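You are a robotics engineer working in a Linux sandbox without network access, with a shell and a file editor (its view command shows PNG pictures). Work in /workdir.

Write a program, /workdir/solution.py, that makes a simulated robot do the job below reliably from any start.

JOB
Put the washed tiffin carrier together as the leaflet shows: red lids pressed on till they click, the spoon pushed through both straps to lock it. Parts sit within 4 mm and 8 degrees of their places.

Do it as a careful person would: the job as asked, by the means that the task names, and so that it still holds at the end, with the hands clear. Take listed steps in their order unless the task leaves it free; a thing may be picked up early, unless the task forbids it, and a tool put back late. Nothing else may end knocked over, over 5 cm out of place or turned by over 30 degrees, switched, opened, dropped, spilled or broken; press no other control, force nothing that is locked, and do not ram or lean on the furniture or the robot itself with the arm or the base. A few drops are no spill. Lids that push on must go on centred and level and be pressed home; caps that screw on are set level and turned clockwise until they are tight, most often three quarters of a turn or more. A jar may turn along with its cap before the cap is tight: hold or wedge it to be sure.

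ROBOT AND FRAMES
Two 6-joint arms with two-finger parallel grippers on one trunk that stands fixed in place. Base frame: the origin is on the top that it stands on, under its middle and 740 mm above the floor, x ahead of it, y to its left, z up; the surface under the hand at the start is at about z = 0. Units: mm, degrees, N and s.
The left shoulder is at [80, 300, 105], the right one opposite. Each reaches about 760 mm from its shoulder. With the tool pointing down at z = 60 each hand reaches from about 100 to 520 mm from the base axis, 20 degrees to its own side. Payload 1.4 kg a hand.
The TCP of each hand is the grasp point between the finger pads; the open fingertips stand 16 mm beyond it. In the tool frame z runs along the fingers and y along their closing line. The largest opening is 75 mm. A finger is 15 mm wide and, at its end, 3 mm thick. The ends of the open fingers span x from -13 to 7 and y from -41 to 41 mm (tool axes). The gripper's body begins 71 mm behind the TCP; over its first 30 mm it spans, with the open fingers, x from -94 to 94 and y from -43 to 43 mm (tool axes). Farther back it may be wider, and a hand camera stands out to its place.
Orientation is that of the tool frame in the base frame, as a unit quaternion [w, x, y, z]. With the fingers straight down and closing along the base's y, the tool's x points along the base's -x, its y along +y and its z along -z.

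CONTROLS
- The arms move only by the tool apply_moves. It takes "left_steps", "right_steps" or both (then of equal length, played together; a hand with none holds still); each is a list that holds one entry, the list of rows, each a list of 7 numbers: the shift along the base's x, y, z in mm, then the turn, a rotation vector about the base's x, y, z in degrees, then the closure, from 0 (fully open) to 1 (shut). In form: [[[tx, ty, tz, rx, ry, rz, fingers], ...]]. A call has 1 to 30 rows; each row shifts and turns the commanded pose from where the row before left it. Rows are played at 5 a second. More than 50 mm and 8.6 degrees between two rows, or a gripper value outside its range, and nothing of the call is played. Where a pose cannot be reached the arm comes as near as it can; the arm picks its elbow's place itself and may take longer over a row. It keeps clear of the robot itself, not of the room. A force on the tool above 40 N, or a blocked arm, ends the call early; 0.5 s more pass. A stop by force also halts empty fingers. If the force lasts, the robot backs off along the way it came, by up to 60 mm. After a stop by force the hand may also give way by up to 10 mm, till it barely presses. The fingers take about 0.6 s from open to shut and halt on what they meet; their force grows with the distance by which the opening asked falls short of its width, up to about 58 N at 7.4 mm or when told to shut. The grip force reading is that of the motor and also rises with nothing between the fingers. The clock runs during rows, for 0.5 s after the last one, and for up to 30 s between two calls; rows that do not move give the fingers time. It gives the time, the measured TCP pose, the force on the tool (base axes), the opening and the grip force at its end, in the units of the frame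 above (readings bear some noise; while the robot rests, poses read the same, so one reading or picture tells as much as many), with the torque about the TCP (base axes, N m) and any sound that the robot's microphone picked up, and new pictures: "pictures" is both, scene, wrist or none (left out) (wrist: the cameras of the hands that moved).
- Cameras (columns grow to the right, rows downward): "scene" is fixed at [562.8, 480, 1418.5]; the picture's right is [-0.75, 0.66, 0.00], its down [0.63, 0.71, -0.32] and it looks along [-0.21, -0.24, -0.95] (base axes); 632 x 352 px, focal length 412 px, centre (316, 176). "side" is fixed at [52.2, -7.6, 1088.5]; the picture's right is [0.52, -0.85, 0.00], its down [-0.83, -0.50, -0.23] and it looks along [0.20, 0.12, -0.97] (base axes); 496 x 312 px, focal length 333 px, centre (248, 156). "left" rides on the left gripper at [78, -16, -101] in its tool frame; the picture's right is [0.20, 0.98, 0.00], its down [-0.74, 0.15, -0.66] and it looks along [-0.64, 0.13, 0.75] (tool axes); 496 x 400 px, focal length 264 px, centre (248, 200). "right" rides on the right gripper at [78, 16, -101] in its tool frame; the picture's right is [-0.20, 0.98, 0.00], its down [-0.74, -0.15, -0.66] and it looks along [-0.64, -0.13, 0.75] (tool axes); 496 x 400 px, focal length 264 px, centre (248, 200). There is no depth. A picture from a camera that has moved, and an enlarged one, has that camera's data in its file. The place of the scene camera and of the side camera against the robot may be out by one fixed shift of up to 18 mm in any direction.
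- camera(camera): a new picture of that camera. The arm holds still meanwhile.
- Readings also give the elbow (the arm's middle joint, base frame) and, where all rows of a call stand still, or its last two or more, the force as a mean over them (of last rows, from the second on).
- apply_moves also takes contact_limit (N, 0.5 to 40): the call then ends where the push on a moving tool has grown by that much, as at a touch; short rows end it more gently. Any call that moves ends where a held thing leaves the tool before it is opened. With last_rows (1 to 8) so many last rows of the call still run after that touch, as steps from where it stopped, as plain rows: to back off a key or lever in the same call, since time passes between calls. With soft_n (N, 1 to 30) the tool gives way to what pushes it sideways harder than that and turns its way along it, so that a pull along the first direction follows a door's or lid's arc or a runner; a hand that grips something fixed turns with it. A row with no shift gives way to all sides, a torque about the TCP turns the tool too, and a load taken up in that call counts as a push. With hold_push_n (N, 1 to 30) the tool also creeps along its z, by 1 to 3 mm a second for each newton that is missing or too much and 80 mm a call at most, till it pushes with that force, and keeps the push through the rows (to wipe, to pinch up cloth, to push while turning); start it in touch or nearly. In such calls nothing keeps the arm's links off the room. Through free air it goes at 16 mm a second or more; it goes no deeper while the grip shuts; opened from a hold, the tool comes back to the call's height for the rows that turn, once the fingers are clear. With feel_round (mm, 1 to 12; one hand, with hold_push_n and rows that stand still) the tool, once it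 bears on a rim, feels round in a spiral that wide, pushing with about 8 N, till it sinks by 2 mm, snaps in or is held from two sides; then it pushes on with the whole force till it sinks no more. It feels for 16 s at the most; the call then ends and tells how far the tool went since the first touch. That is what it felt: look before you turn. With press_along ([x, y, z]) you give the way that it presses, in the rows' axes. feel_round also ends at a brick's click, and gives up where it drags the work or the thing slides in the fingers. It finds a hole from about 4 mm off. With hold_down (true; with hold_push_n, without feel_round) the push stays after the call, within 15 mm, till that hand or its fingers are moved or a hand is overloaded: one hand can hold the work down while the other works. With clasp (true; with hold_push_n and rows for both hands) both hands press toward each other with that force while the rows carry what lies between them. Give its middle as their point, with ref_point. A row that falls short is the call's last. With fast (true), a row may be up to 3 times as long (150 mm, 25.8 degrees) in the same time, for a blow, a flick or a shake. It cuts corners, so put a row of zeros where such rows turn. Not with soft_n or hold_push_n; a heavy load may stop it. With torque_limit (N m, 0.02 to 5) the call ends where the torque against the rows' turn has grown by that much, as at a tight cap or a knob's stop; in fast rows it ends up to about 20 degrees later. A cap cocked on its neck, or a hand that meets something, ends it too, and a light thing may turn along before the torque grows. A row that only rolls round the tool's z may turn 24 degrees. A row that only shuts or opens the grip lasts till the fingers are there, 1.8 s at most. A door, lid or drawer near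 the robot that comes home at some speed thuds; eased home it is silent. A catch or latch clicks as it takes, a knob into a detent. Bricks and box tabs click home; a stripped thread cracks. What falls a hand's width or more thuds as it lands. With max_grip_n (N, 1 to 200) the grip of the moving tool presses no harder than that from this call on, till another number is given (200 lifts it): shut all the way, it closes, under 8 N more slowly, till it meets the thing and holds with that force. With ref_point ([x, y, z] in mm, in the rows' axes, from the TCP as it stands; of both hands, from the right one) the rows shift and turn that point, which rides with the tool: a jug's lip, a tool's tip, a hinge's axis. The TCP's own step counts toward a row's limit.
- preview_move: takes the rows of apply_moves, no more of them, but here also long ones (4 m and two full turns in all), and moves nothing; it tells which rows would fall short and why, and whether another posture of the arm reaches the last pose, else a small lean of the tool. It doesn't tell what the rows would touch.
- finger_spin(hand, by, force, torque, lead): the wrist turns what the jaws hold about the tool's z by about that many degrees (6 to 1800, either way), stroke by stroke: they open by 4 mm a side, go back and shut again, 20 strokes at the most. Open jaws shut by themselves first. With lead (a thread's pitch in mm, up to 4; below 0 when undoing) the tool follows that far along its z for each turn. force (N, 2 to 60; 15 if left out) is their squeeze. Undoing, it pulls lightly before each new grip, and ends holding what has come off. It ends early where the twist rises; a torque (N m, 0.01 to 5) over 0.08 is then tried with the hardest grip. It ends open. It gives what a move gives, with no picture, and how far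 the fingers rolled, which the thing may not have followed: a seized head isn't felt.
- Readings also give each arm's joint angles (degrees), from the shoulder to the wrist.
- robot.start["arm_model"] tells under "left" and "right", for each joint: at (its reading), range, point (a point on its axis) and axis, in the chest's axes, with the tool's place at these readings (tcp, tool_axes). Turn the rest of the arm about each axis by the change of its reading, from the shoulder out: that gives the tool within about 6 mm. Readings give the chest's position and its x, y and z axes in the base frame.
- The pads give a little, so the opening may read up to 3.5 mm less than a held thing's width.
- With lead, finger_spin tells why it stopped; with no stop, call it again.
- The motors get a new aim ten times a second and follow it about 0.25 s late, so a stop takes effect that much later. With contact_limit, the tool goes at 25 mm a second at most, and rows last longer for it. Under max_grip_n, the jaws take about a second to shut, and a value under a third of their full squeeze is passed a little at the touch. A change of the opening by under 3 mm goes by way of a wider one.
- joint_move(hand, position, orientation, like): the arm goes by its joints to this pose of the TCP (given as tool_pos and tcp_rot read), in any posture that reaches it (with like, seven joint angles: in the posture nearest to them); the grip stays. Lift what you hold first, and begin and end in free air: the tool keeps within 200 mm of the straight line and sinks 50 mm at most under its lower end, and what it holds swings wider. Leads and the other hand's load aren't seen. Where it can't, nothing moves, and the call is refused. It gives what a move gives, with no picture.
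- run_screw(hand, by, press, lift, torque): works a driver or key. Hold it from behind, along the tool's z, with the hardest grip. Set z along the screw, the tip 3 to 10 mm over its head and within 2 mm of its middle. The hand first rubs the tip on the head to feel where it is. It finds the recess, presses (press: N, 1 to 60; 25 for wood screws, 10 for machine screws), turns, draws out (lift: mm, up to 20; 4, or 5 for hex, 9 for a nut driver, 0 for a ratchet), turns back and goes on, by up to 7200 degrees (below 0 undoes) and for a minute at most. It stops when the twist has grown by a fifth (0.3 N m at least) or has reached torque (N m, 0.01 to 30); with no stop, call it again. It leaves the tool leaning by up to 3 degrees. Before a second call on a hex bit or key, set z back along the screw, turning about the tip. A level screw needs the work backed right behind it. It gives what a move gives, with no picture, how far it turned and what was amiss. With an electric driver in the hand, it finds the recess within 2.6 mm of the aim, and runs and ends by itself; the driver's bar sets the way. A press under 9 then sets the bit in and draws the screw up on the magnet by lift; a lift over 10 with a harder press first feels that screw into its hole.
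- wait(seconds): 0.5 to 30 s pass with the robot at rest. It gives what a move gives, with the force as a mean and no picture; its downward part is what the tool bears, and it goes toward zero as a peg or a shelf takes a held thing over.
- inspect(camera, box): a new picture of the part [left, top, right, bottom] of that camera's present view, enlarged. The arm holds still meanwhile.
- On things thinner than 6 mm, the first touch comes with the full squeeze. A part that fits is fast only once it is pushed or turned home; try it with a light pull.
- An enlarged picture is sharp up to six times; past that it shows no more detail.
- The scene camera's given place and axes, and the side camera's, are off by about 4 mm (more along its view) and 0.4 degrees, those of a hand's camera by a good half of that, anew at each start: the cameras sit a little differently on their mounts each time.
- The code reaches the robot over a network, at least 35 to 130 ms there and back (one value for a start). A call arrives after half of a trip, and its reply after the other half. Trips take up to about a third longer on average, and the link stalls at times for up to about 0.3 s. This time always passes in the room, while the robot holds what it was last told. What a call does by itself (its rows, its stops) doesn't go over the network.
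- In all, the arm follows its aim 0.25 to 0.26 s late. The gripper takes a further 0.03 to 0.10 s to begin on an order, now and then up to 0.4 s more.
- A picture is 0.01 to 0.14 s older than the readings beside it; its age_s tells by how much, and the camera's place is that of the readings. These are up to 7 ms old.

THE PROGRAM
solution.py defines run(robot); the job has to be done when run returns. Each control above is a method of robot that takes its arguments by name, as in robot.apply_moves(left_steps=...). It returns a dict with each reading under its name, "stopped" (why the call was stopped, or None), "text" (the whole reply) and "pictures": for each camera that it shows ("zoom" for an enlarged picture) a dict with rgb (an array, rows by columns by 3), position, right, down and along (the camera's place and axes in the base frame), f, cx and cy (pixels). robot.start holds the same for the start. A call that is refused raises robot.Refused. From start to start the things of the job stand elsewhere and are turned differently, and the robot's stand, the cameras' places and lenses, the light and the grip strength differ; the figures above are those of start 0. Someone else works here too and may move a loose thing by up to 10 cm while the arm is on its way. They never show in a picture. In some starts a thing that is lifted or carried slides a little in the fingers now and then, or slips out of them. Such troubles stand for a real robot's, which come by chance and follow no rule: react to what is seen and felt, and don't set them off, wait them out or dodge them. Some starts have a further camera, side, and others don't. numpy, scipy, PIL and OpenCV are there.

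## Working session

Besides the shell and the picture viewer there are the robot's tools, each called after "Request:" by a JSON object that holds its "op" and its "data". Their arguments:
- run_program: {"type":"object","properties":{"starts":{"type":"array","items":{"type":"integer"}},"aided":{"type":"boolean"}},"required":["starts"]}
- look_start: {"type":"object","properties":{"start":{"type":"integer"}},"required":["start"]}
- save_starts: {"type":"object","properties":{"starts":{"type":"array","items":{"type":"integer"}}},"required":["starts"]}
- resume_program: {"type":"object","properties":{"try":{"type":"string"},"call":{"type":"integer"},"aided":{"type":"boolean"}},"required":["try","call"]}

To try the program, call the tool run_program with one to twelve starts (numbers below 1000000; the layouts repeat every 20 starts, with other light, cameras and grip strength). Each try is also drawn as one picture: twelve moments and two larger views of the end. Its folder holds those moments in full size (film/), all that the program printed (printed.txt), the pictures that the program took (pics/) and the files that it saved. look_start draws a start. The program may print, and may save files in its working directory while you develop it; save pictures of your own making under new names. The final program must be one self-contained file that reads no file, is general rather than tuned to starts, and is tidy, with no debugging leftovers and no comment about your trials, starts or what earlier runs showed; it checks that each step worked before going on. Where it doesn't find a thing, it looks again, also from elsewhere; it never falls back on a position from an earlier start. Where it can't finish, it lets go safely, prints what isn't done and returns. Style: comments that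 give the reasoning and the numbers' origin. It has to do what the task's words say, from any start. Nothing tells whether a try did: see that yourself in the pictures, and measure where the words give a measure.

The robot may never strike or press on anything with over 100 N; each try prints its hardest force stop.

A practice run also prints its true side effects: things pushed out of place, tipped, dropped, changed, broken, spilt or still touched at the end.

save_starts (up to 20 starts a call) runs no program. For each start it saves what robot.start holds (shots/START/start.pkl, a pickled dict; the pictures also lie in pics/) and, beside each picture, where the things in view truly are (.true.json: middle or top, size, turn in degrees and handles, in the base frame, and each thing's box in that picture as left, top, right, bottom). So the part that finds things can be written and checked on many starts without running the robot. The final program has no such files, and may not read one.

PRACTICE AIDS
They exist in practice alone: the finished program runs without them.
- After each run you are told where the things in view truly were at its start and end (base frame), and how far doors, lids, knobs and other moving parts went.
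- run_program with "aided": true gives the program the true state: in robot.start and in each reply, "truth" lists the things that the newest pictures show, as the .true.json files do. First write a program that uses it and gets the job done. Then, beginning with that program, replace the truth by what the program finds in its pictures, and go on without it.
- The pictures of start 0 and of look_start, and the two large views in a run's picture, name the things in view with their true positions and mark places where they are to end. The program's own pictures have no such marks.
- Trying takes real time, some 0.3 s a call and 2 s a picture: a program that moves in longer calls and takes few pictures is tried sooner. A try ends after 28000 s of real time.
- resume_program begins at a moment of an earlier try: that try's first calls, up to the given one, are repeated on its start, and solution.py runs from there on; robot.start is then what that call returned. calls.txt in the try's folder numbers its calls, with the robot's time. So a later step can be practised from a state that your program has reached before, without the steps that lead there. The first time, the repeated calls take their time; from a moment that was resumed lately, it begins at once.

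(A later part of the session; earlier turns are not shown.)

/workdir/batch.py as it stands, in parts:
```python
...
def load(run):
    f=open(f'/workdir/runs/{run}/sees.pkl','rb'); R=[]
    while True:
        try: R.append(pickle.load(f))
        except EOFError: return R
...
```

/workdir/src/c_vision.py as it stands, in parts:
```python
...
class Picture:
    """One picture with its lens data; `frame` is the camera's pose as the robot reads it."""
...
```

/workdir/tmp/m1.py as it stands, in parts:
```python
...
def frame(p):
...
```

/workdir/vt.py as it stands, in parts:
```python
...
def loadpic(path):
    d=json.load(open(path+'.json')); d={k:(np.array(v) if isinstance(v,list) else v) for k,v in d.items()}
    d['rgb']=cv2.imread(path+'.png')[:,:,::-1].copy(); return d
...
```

Request:
{"op": "run_program", "data": {"starts": [2,3,4,5,6,7,8,9,10], "aided": true}}

```text
start 2: the program ran to its end; ended at 11 s after 13 calls; force stops 0; side effects: none; picture: runs/016_start2/film.png
truly, at the start (base frame, mm): tiffin frame middle [350.0, 150.0, 92.0], turned -90.0 degrees; two-well tin middle [290.0, 330.0, 28.0], turned -50.0 degrees; pickle pot middle [483.0, 186.0, 15.0], turned -3.0 degrees; pickle pot middle [237.0, 120.0, 15.0], turned -42.0 degrees; two-well tin middle [290.0, 490.0, 28.0], turned -50.0 degrees; pickle pot middle [377.0, -380.0, 15.0], turned -59.0 degrees; pickle pot middle [127.0, -93.0, 15.0], turned 102.0 degrees; deep grooved tin middle [450.0, 330.0, 33.0], turned -50.0 degrees; long divider middle [495.0, -180.0, 18.0], turned -90.0 degrees; short divider middle [445.0, -180.0, 18.0], turned -90.0 degrees; flat inner lid middle [468.0, -25.0, 11.0], turned -90.0 degrees; black-knobbed lid middle [450.0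, 490.0, 15.0], turned -90.0 degrees; carrying handle middle [309.0, -263.0, 32.0], turned 21.0 degrees; locking spoon middle [235.0, -90.0, 14.0], turned -90.0 degrees; pickle pot lid middle [108.0, 79.0, 5.0], turned 47.0 degrees; pickle pot lid middle [340.0, 2.0, 9.0], turned 48.0 degrees
truly, at the end (base frame, mm): tiffin frame middle [350.0, 150.0, 92.0], turned -90.0 degrees; two-well tin middle [290.0, 330.0, 28.0], turned -50.0 degrees; pickle pot middle [483.0, 186.0, 15.0], turned -3.0 degrees; pickle pot middle [237.0, 120.0, 15.0], turned -42.0 degrees; two-well tin middle [290.0, 490.0, 28.0], turned -50.0 degrees; pickle pot middle [377.0, -380.0, 15.0], turned -59.0 degrees; pickle pot middle [127.0, -93.0, 15.0], turned 102.0 degrees; deep grooved tin middle [450.0, 330.0, 33.0], turned -50.0 degrees; long divider middle [495.0, -180.0, 18.0], turned -90.0 degrees; short divider middle [445.0, -180.0, 18.0], turned -90.0 degrees; flat inner lid middle [468.0, -25.0, 11.0], turned -90.0 degrees; black-knobbed lid middle [450.0, 490.0, 15.0], turned -90.0 degrees; carrying handle middle [309.0, -263.0, 32.0], turned 21.0 degrees; locking spoon middle [235.0, -90.0, 14.0], turned -90.0 degrees; pickle pot lid middle [108.0, 79.0, 5.0], turned 47.0 degrees; pickle pot lid middle [340.0, 2.0, 9.0], turned 48.0 degrees

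start 3: the program ran to its end; ended at 11 s after 12 calls; force stops 0; side effects: none; picture: runs/016_start3/film.png
truly, at the start (base frame, mm): tiffin frame middle [229.0, 152.0, 92.0], turned 3.0 degrees; two-well tin middle [290.0, 330.0, 28.0], turned -50.0 degrees; pickle pot middle [579.0, -146.0, 15.0], turned -58.0 degrees; pickle pot middle [586.0, -272.0, 15.0], turned 15.0 degrees; two-well tin middle [290.0, 490.0, 28.0], turned -50.0 degrees; pickle pot middle [57.0, -89.0, 15.0], turned 162.0 degrees; pickle pot middle [494.0, -279.0, 19.0], turned 7.0 degrees; deep grooved tin middle [450.0, 330.0, 33.0], turned -50.0 degrees; long divider middle [495.0, -180.0, 18.0], turned -90.0 degrees; short divider middle [445.0, -180.0, 18.0], turned -90.0 degrees; flat inner lid middle [468.0, -25.0, 11.0], turned -90.0 degrees; black-knobbed lid middle [450.0, 490.0, 15.0], turned -90.0 degrees; carrying handle middle [336.0, -362.0, 28.0], turned 169.0 degrees; locking spoon middle [235.0, -90.0, 14.0], turned -90.0 degrees; pickle pot lid middle [475.0, 125.0, 5.0], turned 172.0 degrees; pickle pot lid middle [319.0, 24.0, 9.0], turned 104.0 degrees
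truly, at the end (base frame, mm): tiffin frame middle [229.0, 152.0, 92.0], turned 3.0 degrees; two-well tin middle [290.0, 330.0, 28.0], turned -50.0 degrees; pickle pot middle [579.0, -146.0, 15.0], turned -58.0 degrees; pickle pot middle [586.0, -272.0, 15.0], turned 15.0 degrees; two-well tin middle [290.0, 490.0, 28.0], turned -50.0 degrees; pickle pot middle [57.0, -89.0, 15.0], turned 162.0 degrees; pickle pot middle [494.0, -279.0, 19.0], turned 7.0 degrees; deep grooved tin middle [450.0, 330.0, 33.0], turned -50.0 degrees; long divider middle [495.0, -180.0, 18.0], turned -90.0 degrees; short divider middle [445.0, -180.0, 18.0], turned -90.0 degrees; flat inner lid middle [468.0, -25.0, 11.0], turned -90.0 degrees; black-knobbed lid middle [450.0, 490.0, 15.0], turned -90.0 degrees; carrying handle middle [336.0, -362.0, 28.0], turned 169.0 degrees; locking spoon middle [235.0, -90.0, 14.0], turned -90.0 degrees; pickle pot lid middle [475.0, 125.0, 5.0], turned 172.0 degrees; pickle pot lid middle [319.0, 24.0, 9.0], turned 104.0 degrees

start 4: the program ran to its end; ended at 11 s after 16 calls; force stops 0; side effects: none; picture: runs/016_start4/film.png
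truly, at the start (base frame, mm): tiffin frame middle [300.0, 0.0, 92.0], turned -90.0 degrees; two-well tin middle [240.0, 181.0, 28.0], turned -51.0 degrees; pickle pot middle [124.0, -17.0, 15.0], turned 125.0 degrees; pickle pot middle [258.0, -282.0, 19.0], turned -154.0 degrees; two-well tin middle [244.0, 341.0, 28.0], turned -51.0 degrees; pickle pot middle [544.0, -345.0, 15.0], turned 94.0 degrees; pickle pot middle [24.0, -173.0, 15.0], turned -139.0 degrees; deep grooved tin middle [400.0, 178.0, 33.0], turned -51.0 degrees; long divider middle [445.0, -330.0, 18.0], turned -90.0 degrees; short divider middle [395.0, -330.0, 18.0], turned -90.0 degrees; flat inner lid middle [418.0, -175.0, 11.0], turned -90.0 degrees; black-knobbed lid middle [404.0, 338.0, 15.0], turned -91.0 degrees; carrying handle middle [290.0, -437.0, 32.0], turned 0.0 degrees; locking spoon middle [185.0, -240.0, 14.0], turned -90.0 degrees; pickle pot lid middle [265.0, -121.0, 9.0], turned -69.0 degrees; pickle pot lid middle [318.0, -213.0, 9.0], turned -90.0 degrees
truly, at the end (base frame, mm): tiffin frame middle [300.0, 0.0, 92.0], turned -90.0 degrees; two-well tin middle [240.0, 181.0, 28.0], turned -51.0 degrees; pickle pot middle [124.0, -17.0, 15.0], turned 125.0 degrees; pickle pot middle [258.0, -282.0, 19.0], turned -154.0 degrees; two-well tin middle [244.0, 341.0, 28.0], turned -51.0 degrees; pickle pot middle [544.0, -345.0, 15.0], turned 94.0 degrees; pickle pot middle [24.0, -173.0, 15.0], turned -139.0 degrees; deep grooved tin middle [400.0, 178.0, 33.0], turned -51.0 degrees; long divider middle [445.0, -330.0, 18.0], turned -90.0 degrees; short divider middle [395.0, -330.0, 18.0], turned -90.0 degrees; flat inner lid middle [418.0, -175.0, 11.0], turned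 -90.0 degrees; black-knobbed lid middle [404.0, 338.0, 15.0], turned -91.0 degrees; carrying handle middle [290.0, -437.0, 32.0], turned 0.0 degrees; locking spoon middle [185.0, -240.0, 14.0], turned -90.0 degrees; pickle pot lid middle [265.0, -121.0, 9.0], turned -69.0 degrees; pickle pot lid middle [318.0, -213.0, 9.0], turned -90.0 degrees

start 5: the program ran to its end; ended at 11 s after 12 calls; force stops 0; side effects: none; picture: runs/016_start5/film.png
truly, at the start (base frame, mm): tiffin frame middle [304.0, 150.0, 92.0], turned -5.0 degrees; two-well tin middle [290.0, 330.0, 28.0], turned -50.0 degrees; pickle pot middle [379.0, -168.0, 19.0], turned 105.0 degrees; pickle pot middle [236.0, -242.0, 19.0], turned -33.0 degrees; two-well tin middle [290.0, 490.0, 28.0], turned -50.0 degrees; pickle pot middle [258.0, -382.0, 15.0], turned 10.0 degrees; pickle pot middle [452.0, -45.0, 19.0], turned -56.0 degrees; deep grooved tin middle [467.0, 315.0, 33.0], turned 94.0 degrees; long divider middle [495.0, -180.0, 18.0], turned -90.0 degrees; short divider middle [445.0, -180.0, 18.0], turned -90.0 degrees; flat inner lid middle [591.0, -148.0, 7.0], turned -85.0 degrees; black-knobbed lid middle [450.0, 490.0, 15.0], turned -90.0 degrees; carrying handle middle [364.0, -271.0, 32.0], turned -176.0 degrees; locking spoon middle [235.0, -90.0, 14.0], turned -90.0 degrees; pickle pot lid middle [161.0, 53.0, 5.0], turned -97.0 degrees; pickle pot lid middle [442.0, 97.0, 5.0], turned 167.0 degrees
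truly, at the end (base frame, mm): tiffin frame middle [304.0, 150.0, 92.0], turned -5.0 degrees; two-well tin middle [290.0, 330.0, 28.0], turned -50.0 degrees; pickle pot middle [379.0, -168.0, 19.0], turned 105.0 degrees; pickle pot middle [236.0, -242.0, 19.0], turned -33.0 degrees; two-well tin middle [290.0, 490.0, 28.0], turned -50.0 degrees; pickle pot middle [258.0, -382.0, 15.0], turned 10.0 degrees; pickle pot middle [452.0, -45.0, 19.0], turned -56.0 degrees; deep grooved tin middle [467.0, 315.0, 33.0], turned 94.0 degrees; long divider middle [495.0, -180.0, 18.0], turned -90.0 degrees; short divider middle [445.0, -180.0, 18.0], turned -90.0 degrees; flat inner lid middle [591.0, -148.0, 7.0], turned -85.0 degrees; black-knobbed lid middle [450.0, 490.0, 15.0], turned -90.0 degrees; carrying handle middle [364.0, -271.0, 32.0], turned -176.0 degrees; locking spoon middle [235.0, -90.0, 14.0], turned -90.0 degrees; pickle pot lid middle [161.0, 53.0, 5.0], turned -97.0 degrees; pickle pot lid middle [442.0, 97.0, 5.0], turned 167.0 degrees

start 6: the program ran to its end; ended at 10 s after 10 calls; force stops 0; side effects: none; picture: runs/016_start6/film.png
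truly, at the start (base frame, mm): tiffin frame middle [350.0, 150.0, 92.0], turned -90.0 degrees; two-well tin middle [290.0, 330.0, 28.0], turned -50.0 degrees; pickle pot middle [382.0, -149.0, 19.0], turned 89.0 degrees; pickle pot middle [212.0, 179.0, 15.0], turned 25.0 degrees; two-well tin middle [290.0, 490.0, 28.0], turned -50.0 degrees; pickle pot middle [106.0, 63.0, 15.0], turned 37.0 degrees; pickle pot middle [136.0, -34.0, 15.0], turned -17.0 degrees; deep grooved tin middle [450.0, 330.0, 33.0], turned -50.0 degrees; long divider middle [495.0, -180.0, 18.0], turned -90.0 degrees; short divider middle [445.0, -180.0, 18.0], turned -90.0 degrees; flat inner lid middle [468.0, -25.0, 11.0], turned -90.0 degrees; black-knobbed lid middle [450.0, 490.0, 15.0], turned -90.0 degrees; carrying handle middle [297.0, -384.0, 28.0], turned 20.0 degrees; locking spoon middle [235.0, -90.0, 14.0], turned -90.0 degrees; pickle pot lid middle [368.0, 15.0, 9.0], turned -90.0 degrees; pickle pot lid middle [339.0, -68.0, 9.0], turned 13.0 degrees
truly, at the end (base frame, mm): tiffin frame middle [350.0, 150.0, 92.0], turned -90.0 degrees; two-well tin middle [290.0, 330.0, 28.0], turned -50.0 degrees; pickle pot middle [382.0, -149.0, 19.0], turned 89.0 degrees; pickle pot middle [212.0, 179.0, 15.0], turned 25.0 degrees; two-well tin middle [290.0, 490.0, 28.0], turned -50.0 degrees; pickle pot middle [106.0, 63.0, 15.0], turned 37.0 degrees; pickle pot middle [136.0, -34.0, 15.0], turned -17.0 degrees; deep grooved tin middle [450.0, 330.0, 33.0], turned -50.0 degrees; long divider middle [495.0, -180.0, 18.0], turned -90.0 degrees; short divider middle [445.0, -180.0, 18.0], turned -90.0 degrees; flat inner lid middle [468.0, -25.0, 11.0], turned -90.0 degrees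; black-knobbed lid middle [450.0, 490.0, 15.0], turned -90.0 degrees; carrying handle middle [297.0, -384.0, 28.0], turned 20.0 degrees; locking spoon middle [235.0, -90.0, 14.0], turned -90.0 degrees; pickle pot lid middle [368.0, 15.0, 9.0], turned -90.0 degrees; pickle pot lid middle [339.0, -68.0, 9.0], turned 13.0 degrees

start 7: the program ran to its end; ended at 10 s after 13 calls; force stops 0; side effects: none; picture: runs/016_start7/film.png
truly, at the start (base frame, mm): tiffin frame middle [282.0, 1.0, 92.0], turned -89.0 degrees; two-well tin middle [240.0, 180.0, 28.0], turned -50.0 degrees; pickle pot middle [130.0, -42.0, 15.0], turned 19.0 degrees; pickle pot middle [245.0, -213.0, 19.0], turned -90.0 degrees; two-well tin middle [240.0, 340.0, 28.0], turned -50.0 degrees; pickle pot middle [89.0, -147.0, 15.0], turned 17.0 degrees; pickle pot middle [569.0, -273.0, 15.0], turned -119.0 degrees; deep grooved tin middle [400.0, 180.0, 33.0], turned -50.0 degrees; long divider middle [445.0, -330.0, 18.0], turned -90.0 degrees; short divider middle [395.0, -330.0, 18.0], turned -90.0 degrees; flat inner lid middle [418.0, -175.0, 11.0], turned -90.0 degrees; black-knobbed lid middle [400.0, 340.0, 15.0], turned -90.0 degrees; carrying handle middle [352.0, -522.0, 28.0], turned -177.0 degrees; locking spoon middle [185.0, -240.0, 14.0], turned -90.0 degrees; pickle pot lid middle [261.0, -135.0, 9.0], turned -22.0 degrees; pickle pot lid middle [1.0, -139.0, 5.0], turned -10.0 degrees
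truly, at the end (base frame, mm): tiffin frame middle [282.0, 1.0, 92.0], turned -89.0 degrees; two-well tin middle [240.0, 180.0, 28.0], turned -50.0 degrees; pickle pot middle [130.0, -42.0, 15.0], turned 19.0 degrees; pickle pot middle [245.0, -213.0, 19.0], turned -90.0 degrees; two-well tin middle [240.0, 340.0, 28.0], turned -50.0 degrees; pickle pot middle [89.0, -147.0, 15.0], turned 17.0 degrees; pickle pot middle [569.0, -273.0, 15.0], turned -119.0 degrees; deep grooved tin middle [400.0, 180.0, 33.0], turned -50.0 degrees; long divider middle [445.0, -330.0, 18.0], turned -90.0 degrees; short divider middle [395.0, -330.0, 18.0], turned -90.0 degrees; flat inner lid middle [418.0, -175.0, 11.0], turned -90.0 degrees; black-knobbed lid middle [400.0, 340.0, 15.0], turned -90.0 degrees; carrying handle middle [352.0, -522.0, 28.0], turned -177.0 degrees; locking spoon middle [185.0, -240.0, 14.0], turned -90.0 degrees; pickle pot lid middle [261.0, -135.0, 9.0], turned -22.0 degrees; pickle pot lid middle [1.0, -139.0, 5.0], turned -10.0 degrees

start 8: the program ran to its end; ended at 10 s after 16 calls; force stops 0; side effects: none; picture: runs/016_start8/film.png
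truly, at the start (base frame, mm): tiffin frame middle [315.0, 132.0, 92.0], turned -91.0 degrees; two-well tin middle [290.0, 330.0, 28.0], turned -50.0 degrees; pickle pot middle [147.0, 191.0, 15.0], turned -38.0 degrees; pickle pot middle [330.0, -313.0, 19.0], turned 71.0 degrees; two-well tin middle [290.0, 490.0, 28.0], turned -50.0 degrees; pickle pot middle [109.0, 49.0, 15.0], turned 4.0 degrees; pickle pot middle [433.0, -293.0, 19.0], turned -48.0 degrees; deep grooved tin middle [450.0, 330.0, 33.0], turned -50.0 degrees; long divider middle [495.0, -200.0, 18.0], turned -90.0 degrees; short divider middle [445.0, -200.0, 18.0], turned -90.0 degrees; flat inner lid middle [468.0, -45.0, 11.0], turned -90.0 degrees; black-knobbed lid middle [450.0, 490.0, 15.0], turned -90.0 degrees; carrying handle middle [239.0, -371.0, 28.0], turned -174.0 degrees; locking spoon middle [235.0, -110.0, 14.0], turned -90.0 degrees; pickle pot lid middle [476.0, 113.0, 5.0], turned -109.0 degrees; pickle pot lid middle [193.0, 98.0, 5.0], turned 133.0 degrees
truly, at the end (base frame, mm): tiffin frame middle [315.0, 132.0, 92.0], turned -91.0 degrees; two-well tin middle [290.0, 330.0, 28.0], turned -50.0 degrees; pickle pot middle [147.0, 191.0, 15.0], turned -38.0 degrees; pickle pot middle [330.0, -313.0, 19.0], turned 71.0 degrees; two-well tin middle [290.0, 490.0, 28.0], turned -50.0 degrees; pickle pot middle [109.0, 49.0, 15.0], turned 4.0 degrees; pickle pot middle [433.0, -293.0, 19.0], turned -48.0 degrees; deep grooved tin middle [450.0, 330.0, 33.0], turned -50.0 degrees; long divider middle [495.0, -200.0, 18.0], turned -90.0 degrees; short divider middle [445.0, -200.0, 18.0], turned -90.0 degrees; flat inner lid middle [468.0, -45.0, 11.0], turned -90.0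 degrees; black-knobbed lid middle [450.0, 490.0, 15.0], turned -90.0 degrees; carrying handle middle [239.0, -371.0, 28.0], turned -174.0 degrees; locking spoon middle [235.0, -110.0, 14.0], turned -90.0 degrees; pickle pot lid middle [476.0, 113.0, 5.0], turned -109.0 degrees; pickle pot lid middle [193.0, 98.0, 5.0], turned 133.0 degrees

start 9: the program ran to its end; ended at 10 s after 16 calls; force stops 0; side effects: none; picture: runs/016_start9/film.png
truly, at the start (base frame, mm): tiffin frame middle [300.0, 0.0, 92.0], turned -90.0 degrees; two-well tin middle [240.0, 180.0, 28.0], turned -50.0 degrees; pickle pot middle [325.0, -362.0, 19.0], turned -53.0 degrees; pickle pot middle [-15.0, -117.0, 15.0], turned -119.0 degrees; two-well tin middle [240.0, 340.0, 28.0], turned -50.0 degrees; pickle pot middle [252.0, -233.0, 19.0], turned -10.0 degrees; pickle pot middle [240.0, -442.0, 19.0], turned 11.0 degrees; deep grooved tin middle [400.0, 180.0, 33.0], turned -50.0 degrees; long divider middle [445.0, -330.0, 18.0], turned -90.0 degrees; short divider middle [395.0, -330.0, 18.0], turned -90.0 degrees; flat inner lid middle [418.0, -175.0, 11.0], turned -90.0 degrees; black-knobbed lid middle [400.0, 340.0, 15.0], turned -90.0 degrees; carrying handle middle [369.0, -424.0, 32.0], turned 179.0 degrees; locking spoon middle [185.0, -240.0, 14.0], turned -90.0 degrees; pickle pot lid middle [423.0, 37.0, 5.0], turned -111.0 degrees; pickle pot lid middle [607.0, -322.0, 5.0], turned 73.0 degrees
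truly, at the end (base frame, mm): tiffin frame middle [300.0, 0.0, 92.0], turned -90.0 degrees; two-well tin middle [240.0, 180.0, 28.0], turned -50.0 degrees; pickle pot middle [325.0, -362.0, 19.0], turned -53.0 degrees; pickle pot middle [-15.0, -117.0, 15.0], turned -119.0 degrees; two-well tin middle [240.0, 340.0, 28.0], turned -50.0 degrees; pickle pot middle [252.0, -233.0, 19.0], turned -10.0 degrees; pickle pot middle [240.0, -442.0, 19.0], turned 11.0 degrees; deep grooved tin middle [400.0, 180.0, 33.0], turned -50.0 degrees; long divider middle [445.0, -330.0, 18.0], turned -90.0 degrees; short divider middle [395.0, -330.0, 18.0], turned -90.0 degrees; flat inner lid middle [418.0, -175.0, 11.0], turned -90.0 degrees; black-knobbed lid middle [400.0, 340.0, 15.0], turned -90.0 degrees; carrying handle middle [369.0, -424.0, 32.0], turned 179.0 degrees; locking spoon middle [185.0, -240.0, 14.0], turned -90.0 degrees; pickle pot lid middle [423.0, 37.0, 5.0], turned -111.0 degrees; pickle pot lid middle [607.0, -322.0, 5.0], turned 73.0 degrees

start 10: the program ran to its end; ended at 12 s after 13 calls; force stops 0; side effects: none; picture: runs/016_start10/film.png
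truly, at the start (base frame, mm): tiffin frame middle [350.0, 150.0, 92.0], turned -90.0 degrees; two-well tin middle [290.0, 330.0, 28.0], turned -50.0 degrees; pickle pot middle [366.0, -134.0, 19.0], turned -12.0 degrees; pickle pot middle [204.0, 133.0, 15.0], turned -44.0 degrees; two-well tin middle [290.0, 490.0, 28.0], turned -50.0 degrees; pickle pot middle [62.0, -159.0, 15.0], turned 35.0 degrees; pickle pot middle [295.0, -219.0, 19.0], turned -90.0 degrees; deep grooved tin middle [450.0, 330.0, 33.0], turned -50.0 degrees; long divider middle [495.0, -180.0, 18.0], turned -90.0 degrees; short divider middle [445.0, -180.0, 18.0], turned -90.0 degrees; flat inner lid middle [468.0, -25.0, 11.0], turned -90.0 degrees; black-knobbed lid middle [450.0, 490.0, 15.0], turned -90.0 degrees; carrying handle middle [340.0, -287.0, 32.0], turned 0.0 degrees; locking spoon middle [235.0, -90.0, 14.0], turned -90.0 degrees; pickle pot lid middle [648.0, -118.0, 5.0], turned -14.0 degrees; pickle pot lid middle [314.0, -6.0, 9.0], turned -163.0 degrees
truly, at the end (base frame, mm): tiffin frame middle [350.0, 150.0, 92.0], turned -90.0 degrees; two-well tin middle [290.0, 330.0, 28.0], turned -50.0 degrees; pickle pot middle [366.0, -134.0, 19.0], turned -12.0 degrees; pickle pot middle [204.0, 133.0, 15.0], turned -44.0 degrees; two-well tin middle [290.0, 490.0, 28.0], turned -50.0 degrees; pickle pot middle [62.0, -159.0, 15.0], turned 35.0 degrees; pickle pot middle [295.0, -219.0, 19.0], turned -90.0 degrees; deep grooved tin middle [450.0, 330.0, 33.0], turned -50.0 degrees; long divider middle [495.0, -180.0, 18.0], turned -90.0 degrees; short divider middle [445.0, -180.0, 18.0], turned -90.0 degrees; flat inner lid middle [468.0, -25.0, 11.0], turned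 -90.0 degrees; black-knobbed lid middle [450.0, 490.0, 15.0], turned -90.0 degrees; carrying handle middle [340.0, -287.0, 32.0], turned 0.0 degrees; locking spoon middle [235.0, -90.0, 14.0], turned -90.0 degrees; pickle pot lid middle [648.0, -118.0, 5.0], turned -14.0 degrees; pickle pot lid middle [314.0, -6.0, 9.0], turned -163.0 degrees
```

```bash
cd /workdir && cat vt.py && ls runs/016_start2 runs/016_start2/pics && cat runs/016_start2/pics/*zoom*.json | head -c 900; cat runs/016_start2/calls.txt | head -20
```

```text
from an import *
import json,time,os
for _f in sorted(glob.glob('/workdir/src/[a-d]_*.py')): exec(compile(open(_f).read(),_f,'exec'))
def loadpic(path):
    d=json.load(open(path+'.json')); d={k:(np.array(v) if isinstance(v,list) else v) for k,v in d.items()}
    d['rgb']=cv2.imread(path+'.png')[:,:,::-1].copy(); return d
def draw(pic,items,s=2,crop=None,gain=1.0):
    im=cv2.resize(np.clip(pic.rgb[:,:,::-1]*gain,0,255).astype(np.uint8),None,fx=s,fy=s,interpolation=cv2.INTER_CUBIC); allp=[]
    for it in items:
        o=Outline(pic,*it[:3]); col=it[3] if len(it)>3 else (0,0,255)
        for p in o.pixels: cv2.circle(im,tuple((((p+.5)*s-.5)*16).round().astype(int).tolist()),10,col,-1,cv2.LINE_AA,4)
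        allp.append(o.pixels)
    if crop is not None:
        a=np.vstack(allp)*s; x0,y0=np.maximum(a.min(0)-crop,0).astype(int); x1,y1=(a.max(0)+crop).astype(int); im=im[y0:y1,x0:x1]
    return im
def cam_in(pic,in_camera):
    T=inverse(in_camera); return dict(rgb=pic.rgb,f=pic.f,cx=pic.centre[0]+.5,cy=pic.centre[1]+.5,position=T[:3,3],right=T[:3,0],down=T[:3,1],along=T[:3,2])
def cov(*s): return np.diag(np.array(s,float)**2)
runs/016_start2:
calls.txt
film
film.png
log.txt
pics
printed.txt
solution.py

runs/016_start2/pics:
000_left.json
000_left.png
000_right.json
000_right.png
000_scene.json
000_scene.png
000_side.json
000_side.png
004_scene.json
004_scene.png
005_zoom.json
005_zoom.png
006_zoom.json
006_zoom.png
007_zoom.json
007_zoom.png
008_zoom.json
008_zoom.png
009_zoom.json
009_zoom.png
010_zoom.json
010_zoom.png
011_zoom.json
011_zoom.png
012_zoom.json
012_zoom.png
013_zoom.json
013_zoom.png
014_side.json
014_side.png
{"position": [-82.4, 22.3, 616.3], "right": [0.276, -0.9612, 0.0], "down": [-0.8041, -0.2309, -0.5478], "along": [0.5265, 0.1512, -0.8366], "f": 648.7, "cx": 600.9, "cy": 283.4, "age_s": 0.122}{"position": [-82.4, 22.3, 616.3], "right": [0.276, -0.9612, 0.0], "down": [-0.8041, -0.2309, -0.5478], "along": [0.5265, 0.1512, -0.8366], "f": 651.4, "cx": 602.0, "cy": 54.7, "age_s": 0.115}{"position": [-82.4, 22.3, 616.3], "right": [0.276, -0.9612, 0.0], "down": [-0.8041, -0.2309, -0.5478], "along": [0.5265, 0.1512, -0.8366], "f": 651.4, "cx": 602.0, "cy": -172.9, "age_s": 0.121}{"position": [-82.4, 22.3, 616.3], "right": [0.276, -0.9612, 0.0], "down": [-0.8041, -0.2309, -0.5478], "along": [0.5265, 0.1512, -0.8366], "f": 648.7, "cx": 195.2, "cy": 283.4, "age_s": 0.137}{"position": [-82.4, 22.3, 616.3], "right": [0.276, -0.9612, 0.0], "down": [-0.8041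, -0.2309, -0.5478], "along": [0.5265, 0.15121 5.1 s apply_moves
2 9.7 s apply_moves
3 9.9 s camera
4 10.0 s inspect
5 10.2 s inspect
6 10.3 s inspect
7 10.5 s inspect
8 10.6 s inspect
9 10.8 s inspect
10 10.9 s inspect
11 11.1 s inspect
12 11.2 s inspect
13 11.4 s camera
```

```bash
cd /workdir && cat > src/d_overview.py <<'EOF'

# ======================================================================================
# Finding parts anywhere on the table
# ======================================================================================

TABLE = np.array([(-90.0, -620.0), (730.0, 620.0)])  # the part of the table that the arms reach


def lens_matrix(picture):
    """From a direction in the base frame to a pixel."""
    return np.array([[picture.f, 0, picture.centre[0]], [0, picture.f, picture.centre[1]], [0, 0, 1]]) @ picture.frame[:3, :3].T


def plan_view(pictures, area=TABLE):
    """Pictures from one place, pieced together and redrawn as if that camera looked straight down.

    A millimetre of the table is a pixel. Whatever is level keeps its true shape in this view.
    The first picture only fills what the others leave out.
    """
    eye, (height, width) = pictures[0].frame[:3, 3], (area[1] - area[0]).astype(int)
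    view = Picture(dict(rgb=np.zeros((height, width, 3), np.uint8), f=eye[2], cx=area[1, 1] - eye[1], cy=area[1, 0] - eye[0],
                        position=eye, right=(0, -1, 0), down=(-1, 0, 0), along=(0, 0, -1)))
    total, weights = np.full((height, width, 3), 1e-4 * pictures[0].rgb.mean(), np.float32), np.full((height, width), 1e-4, np.float32)
    for picture in pictures:
        rows, columns = (np.minimum(np.arange(n), np.arange(n)[::-1]) for n in (picture.height, picture.width))
        fading = np.minimum(np.minimum.outer(rows, columns), 25).astype(np.float32) ** 2 * (1e-4 if picture is pictures[0] else 1)
        mapping = lens_matrix(picture) @ np.linalg.inv(lens_matrix(view))
        weight = cv2.warpPerspective(fading, mapping, (width, height), flags=cv2.WARP_INVERSE_MAP | cv2.INTER_LINEAR)
        total += weight[..., None] * cv2.warpPerspective(picture.rgb, mapping, (width, height), borderMode=cv2.BORDER_REPLICATE,
                                                         flags=cv2.WARP_INVERSE_MAP | cv2.INTER_LINEAR)
        weights += weight
    view.rgb = np.rint(total / weights[..., None]).astype(np.uint8)
    return view
EOF
cat > sv.py <<'EOF'
from vt import *
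import pickle
def rundir(st): return sorted(glob.glob(f'runs/009_start{st}')+glob.glob(f'runs/016_start{st}')+glob.glob(f'runs/017_start{st}'))[-1]
def tiles(st):
    d=rundir(st); z=sorted(glob.glob(d+'/pics/*_zoom.png')); s=sorted(glob.glob(d+'/pics/*_scene.png'))[-1]
    return [Picture(loadpic(p[:-4])) for p in [s]+z]
if __name__=='__main__':
    import sys
    ims=[]
    for st in sys.argv[1:]:
        t=time.time(); v=plan_view(tiles(int(st))); print(st,time.time()-t,v.frame[:3,3]); ims.append(v.rgb[:,:,::-1])
    cv2.imwrite('tmp/a.png',np.vstack(ims))
EOF
rm -f tmp/a.png; python3 sv.py 2 3
```

```text
2 0.22861146926879883 [-82.4  22.3 616.3]
3 0.18517160415649414 [ 376.6  401.3 1100.1]
```

View /workdir/tmp/a.png

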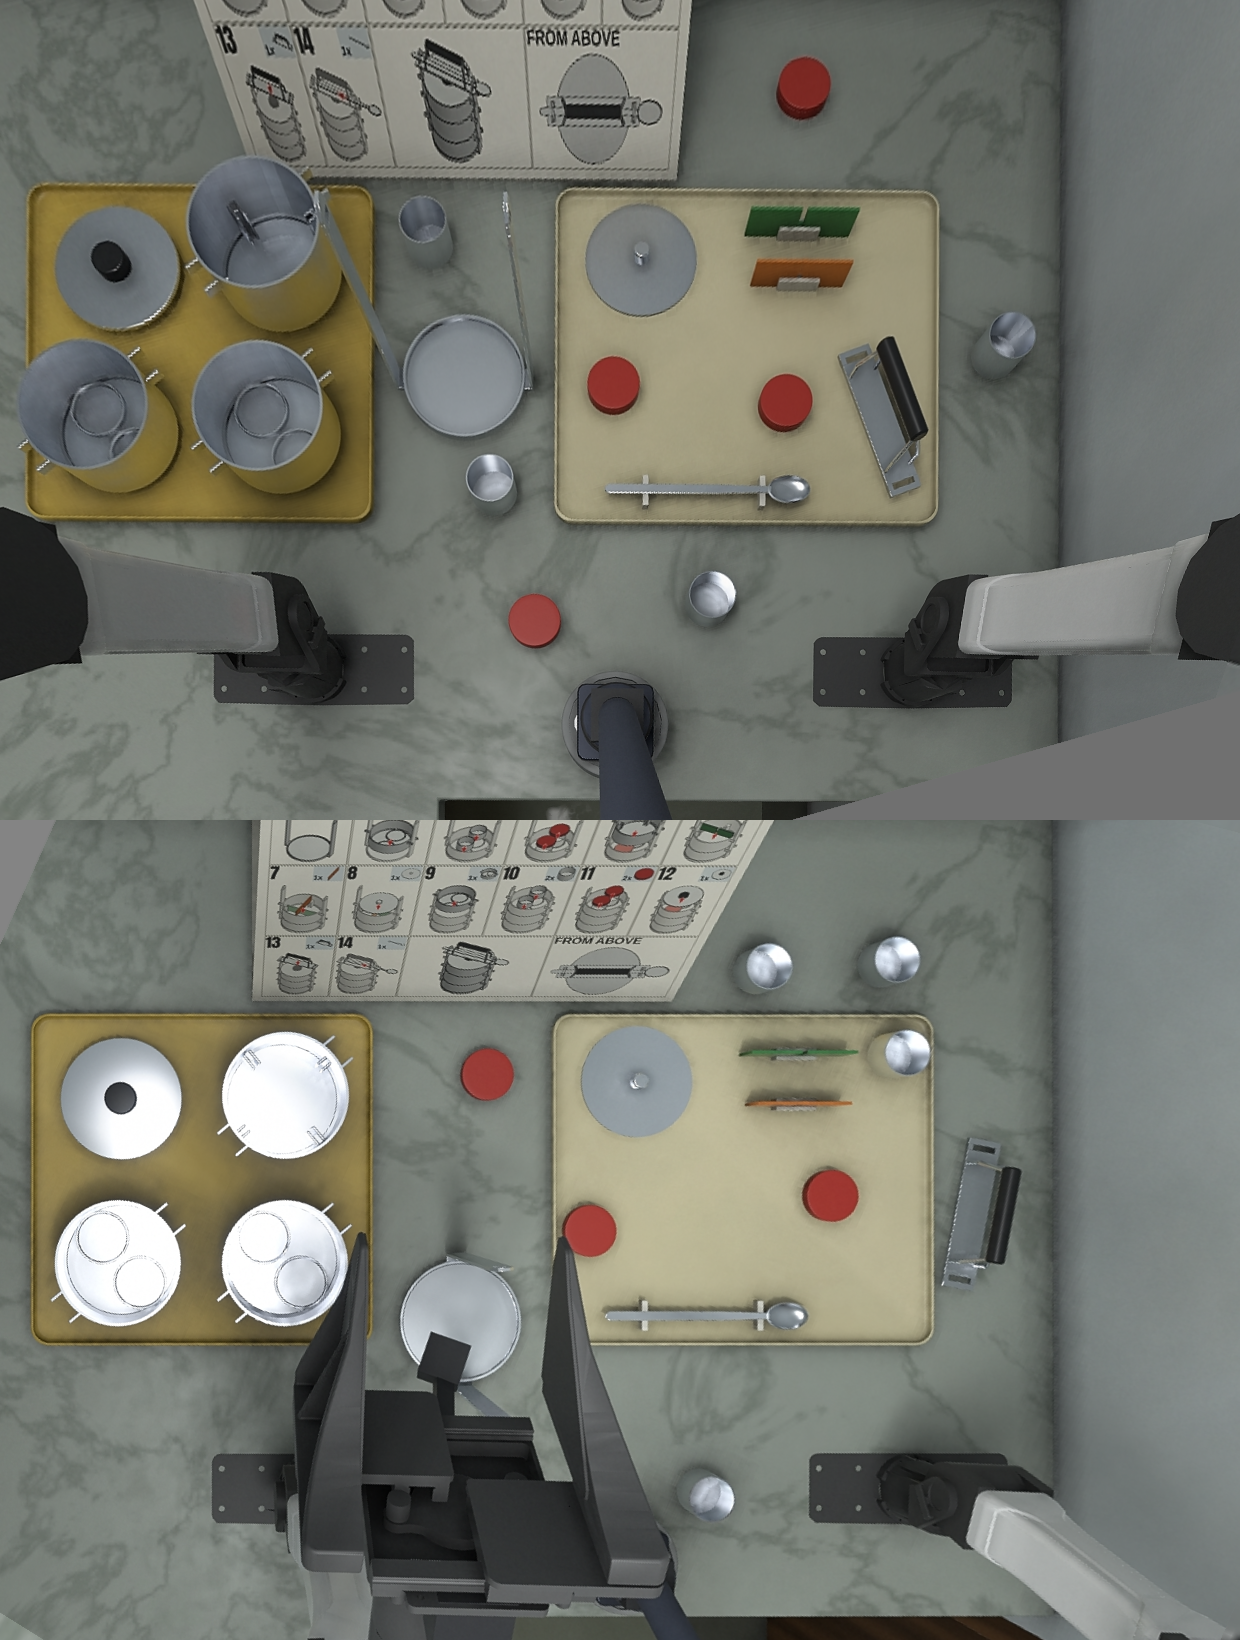

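```bash
cd /workdir && cat > tmp/m.py <<'EOF'
import sys; sys.path.insert(0,'/workdir')
from sv import *
ims=[cv2.resize(plan_view(tiles(st)).rgb[:,:,::-1],None,fx=.4,fy=.4,interpolation=cv2.INTER_AREA) for st in (0,1,4,5,6,7,8,9,10)]
cv2.imwrite('tmp/a.png',np.vstack([np.hstack(ims[k:k+3]) for k in (0,3,6)]))
for st in range(20):
    s=pickle.load(open(f'shots/{st}/start.pkl','rb'))['pictures']
    print(st,[(k,np.round(v['position']).tolist(),round(v['f'])) for k,v in s.items() if k in('scene','side')])
EOF
rm -f tmp/a.png; python3 tmp/m.py
```

```text
0 [('scene', [563.0, 480.0, 1418.0], 412), ('side', [52.0, -8.0, 1088.0], 333)]
1 [('scene', [-82.0, 20.0, 616.0], 212), ('side', [183.0, 417.0, 1097.0], 272)]
2 [('scene', [-82.0, 22.0, 616.0], 218), ('side', [-69.0, 590.0, 885.0], 304)]
3 [('scene', [377.0, 401.0, 1100.0], 280), ('side', [84.0, -179.0, 1088.0], 269)]
4 [('scene', [-20.0, 99.0, 1072.0], 323), ('side', [458.0, -405.0, 1402.0], 367)]
5 [('scene', [366.0, 438.0, 1461.0], 412), ('side', [-69.0, -297.0, 976.0], 318)]
6 [('scene', [-166.0, 8.0, 1427.0], 484), ('side', [613.0, 399.0, 1106.0], 287)]
7 [('scene', [-127.0, 26.0, 1420.0], 484), ('side', [567.0, 414.0, 965.0], 284)]
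8 [('scene', [47.0, -153.0, 1111.0], 291), ('side', [-120.0, 620.0, 919.0], 329)]
9 [('scene', [365.0, -144.0, 1517.0], 443), ('side', [-155.0, 369.0, 946.0], 362)]
10 [('scene', [-88.0, 20.0, 610.0], 257), ('side', [612.0, 54.0, 1112.0], 345)]
11 [('scene', [-76.0, 6.0, 620.0], 273), ('side', [-80.0, 532.0, 967.0], 305)]
12 [('scene', [-41.0, 9.0, 1435.0], 484), ('side', [-134.0, 597.0, 851.0], 324)]
13 [('scene', [554.0, 399.0, 1065.0], 321), ('side', [11.0, -96.0, 1064.0], 307)]
14 [('scene', [-205.0, -82.0, 1446.0], 484), ('side', [-58.0, 602.0, 980.0], 326)]
15 [('scene', [-73.0, 6.0, 624.0], 251), ('side', [491.0, 246.0, 1135.0], 318)]
16 [('scene', [270.0, -364.0, 1488.0], 414), ('side', [-168.0, 468.0, 872.0], 352)]
17 [('scene', [13.0, -325.0, 1099.0], 347), ('side', [78.0, 389.0, 1424.0], 361)]
18 [('scene', [-90.0, 27.0, 610.0], 211), ('side', [381.0, 339.0, 1135.0], 268)]
19 [('scene', [358.0, -386.0, 1486.0], 423), ('side', [32.0, -19.0, 1146.0], 312)]
```

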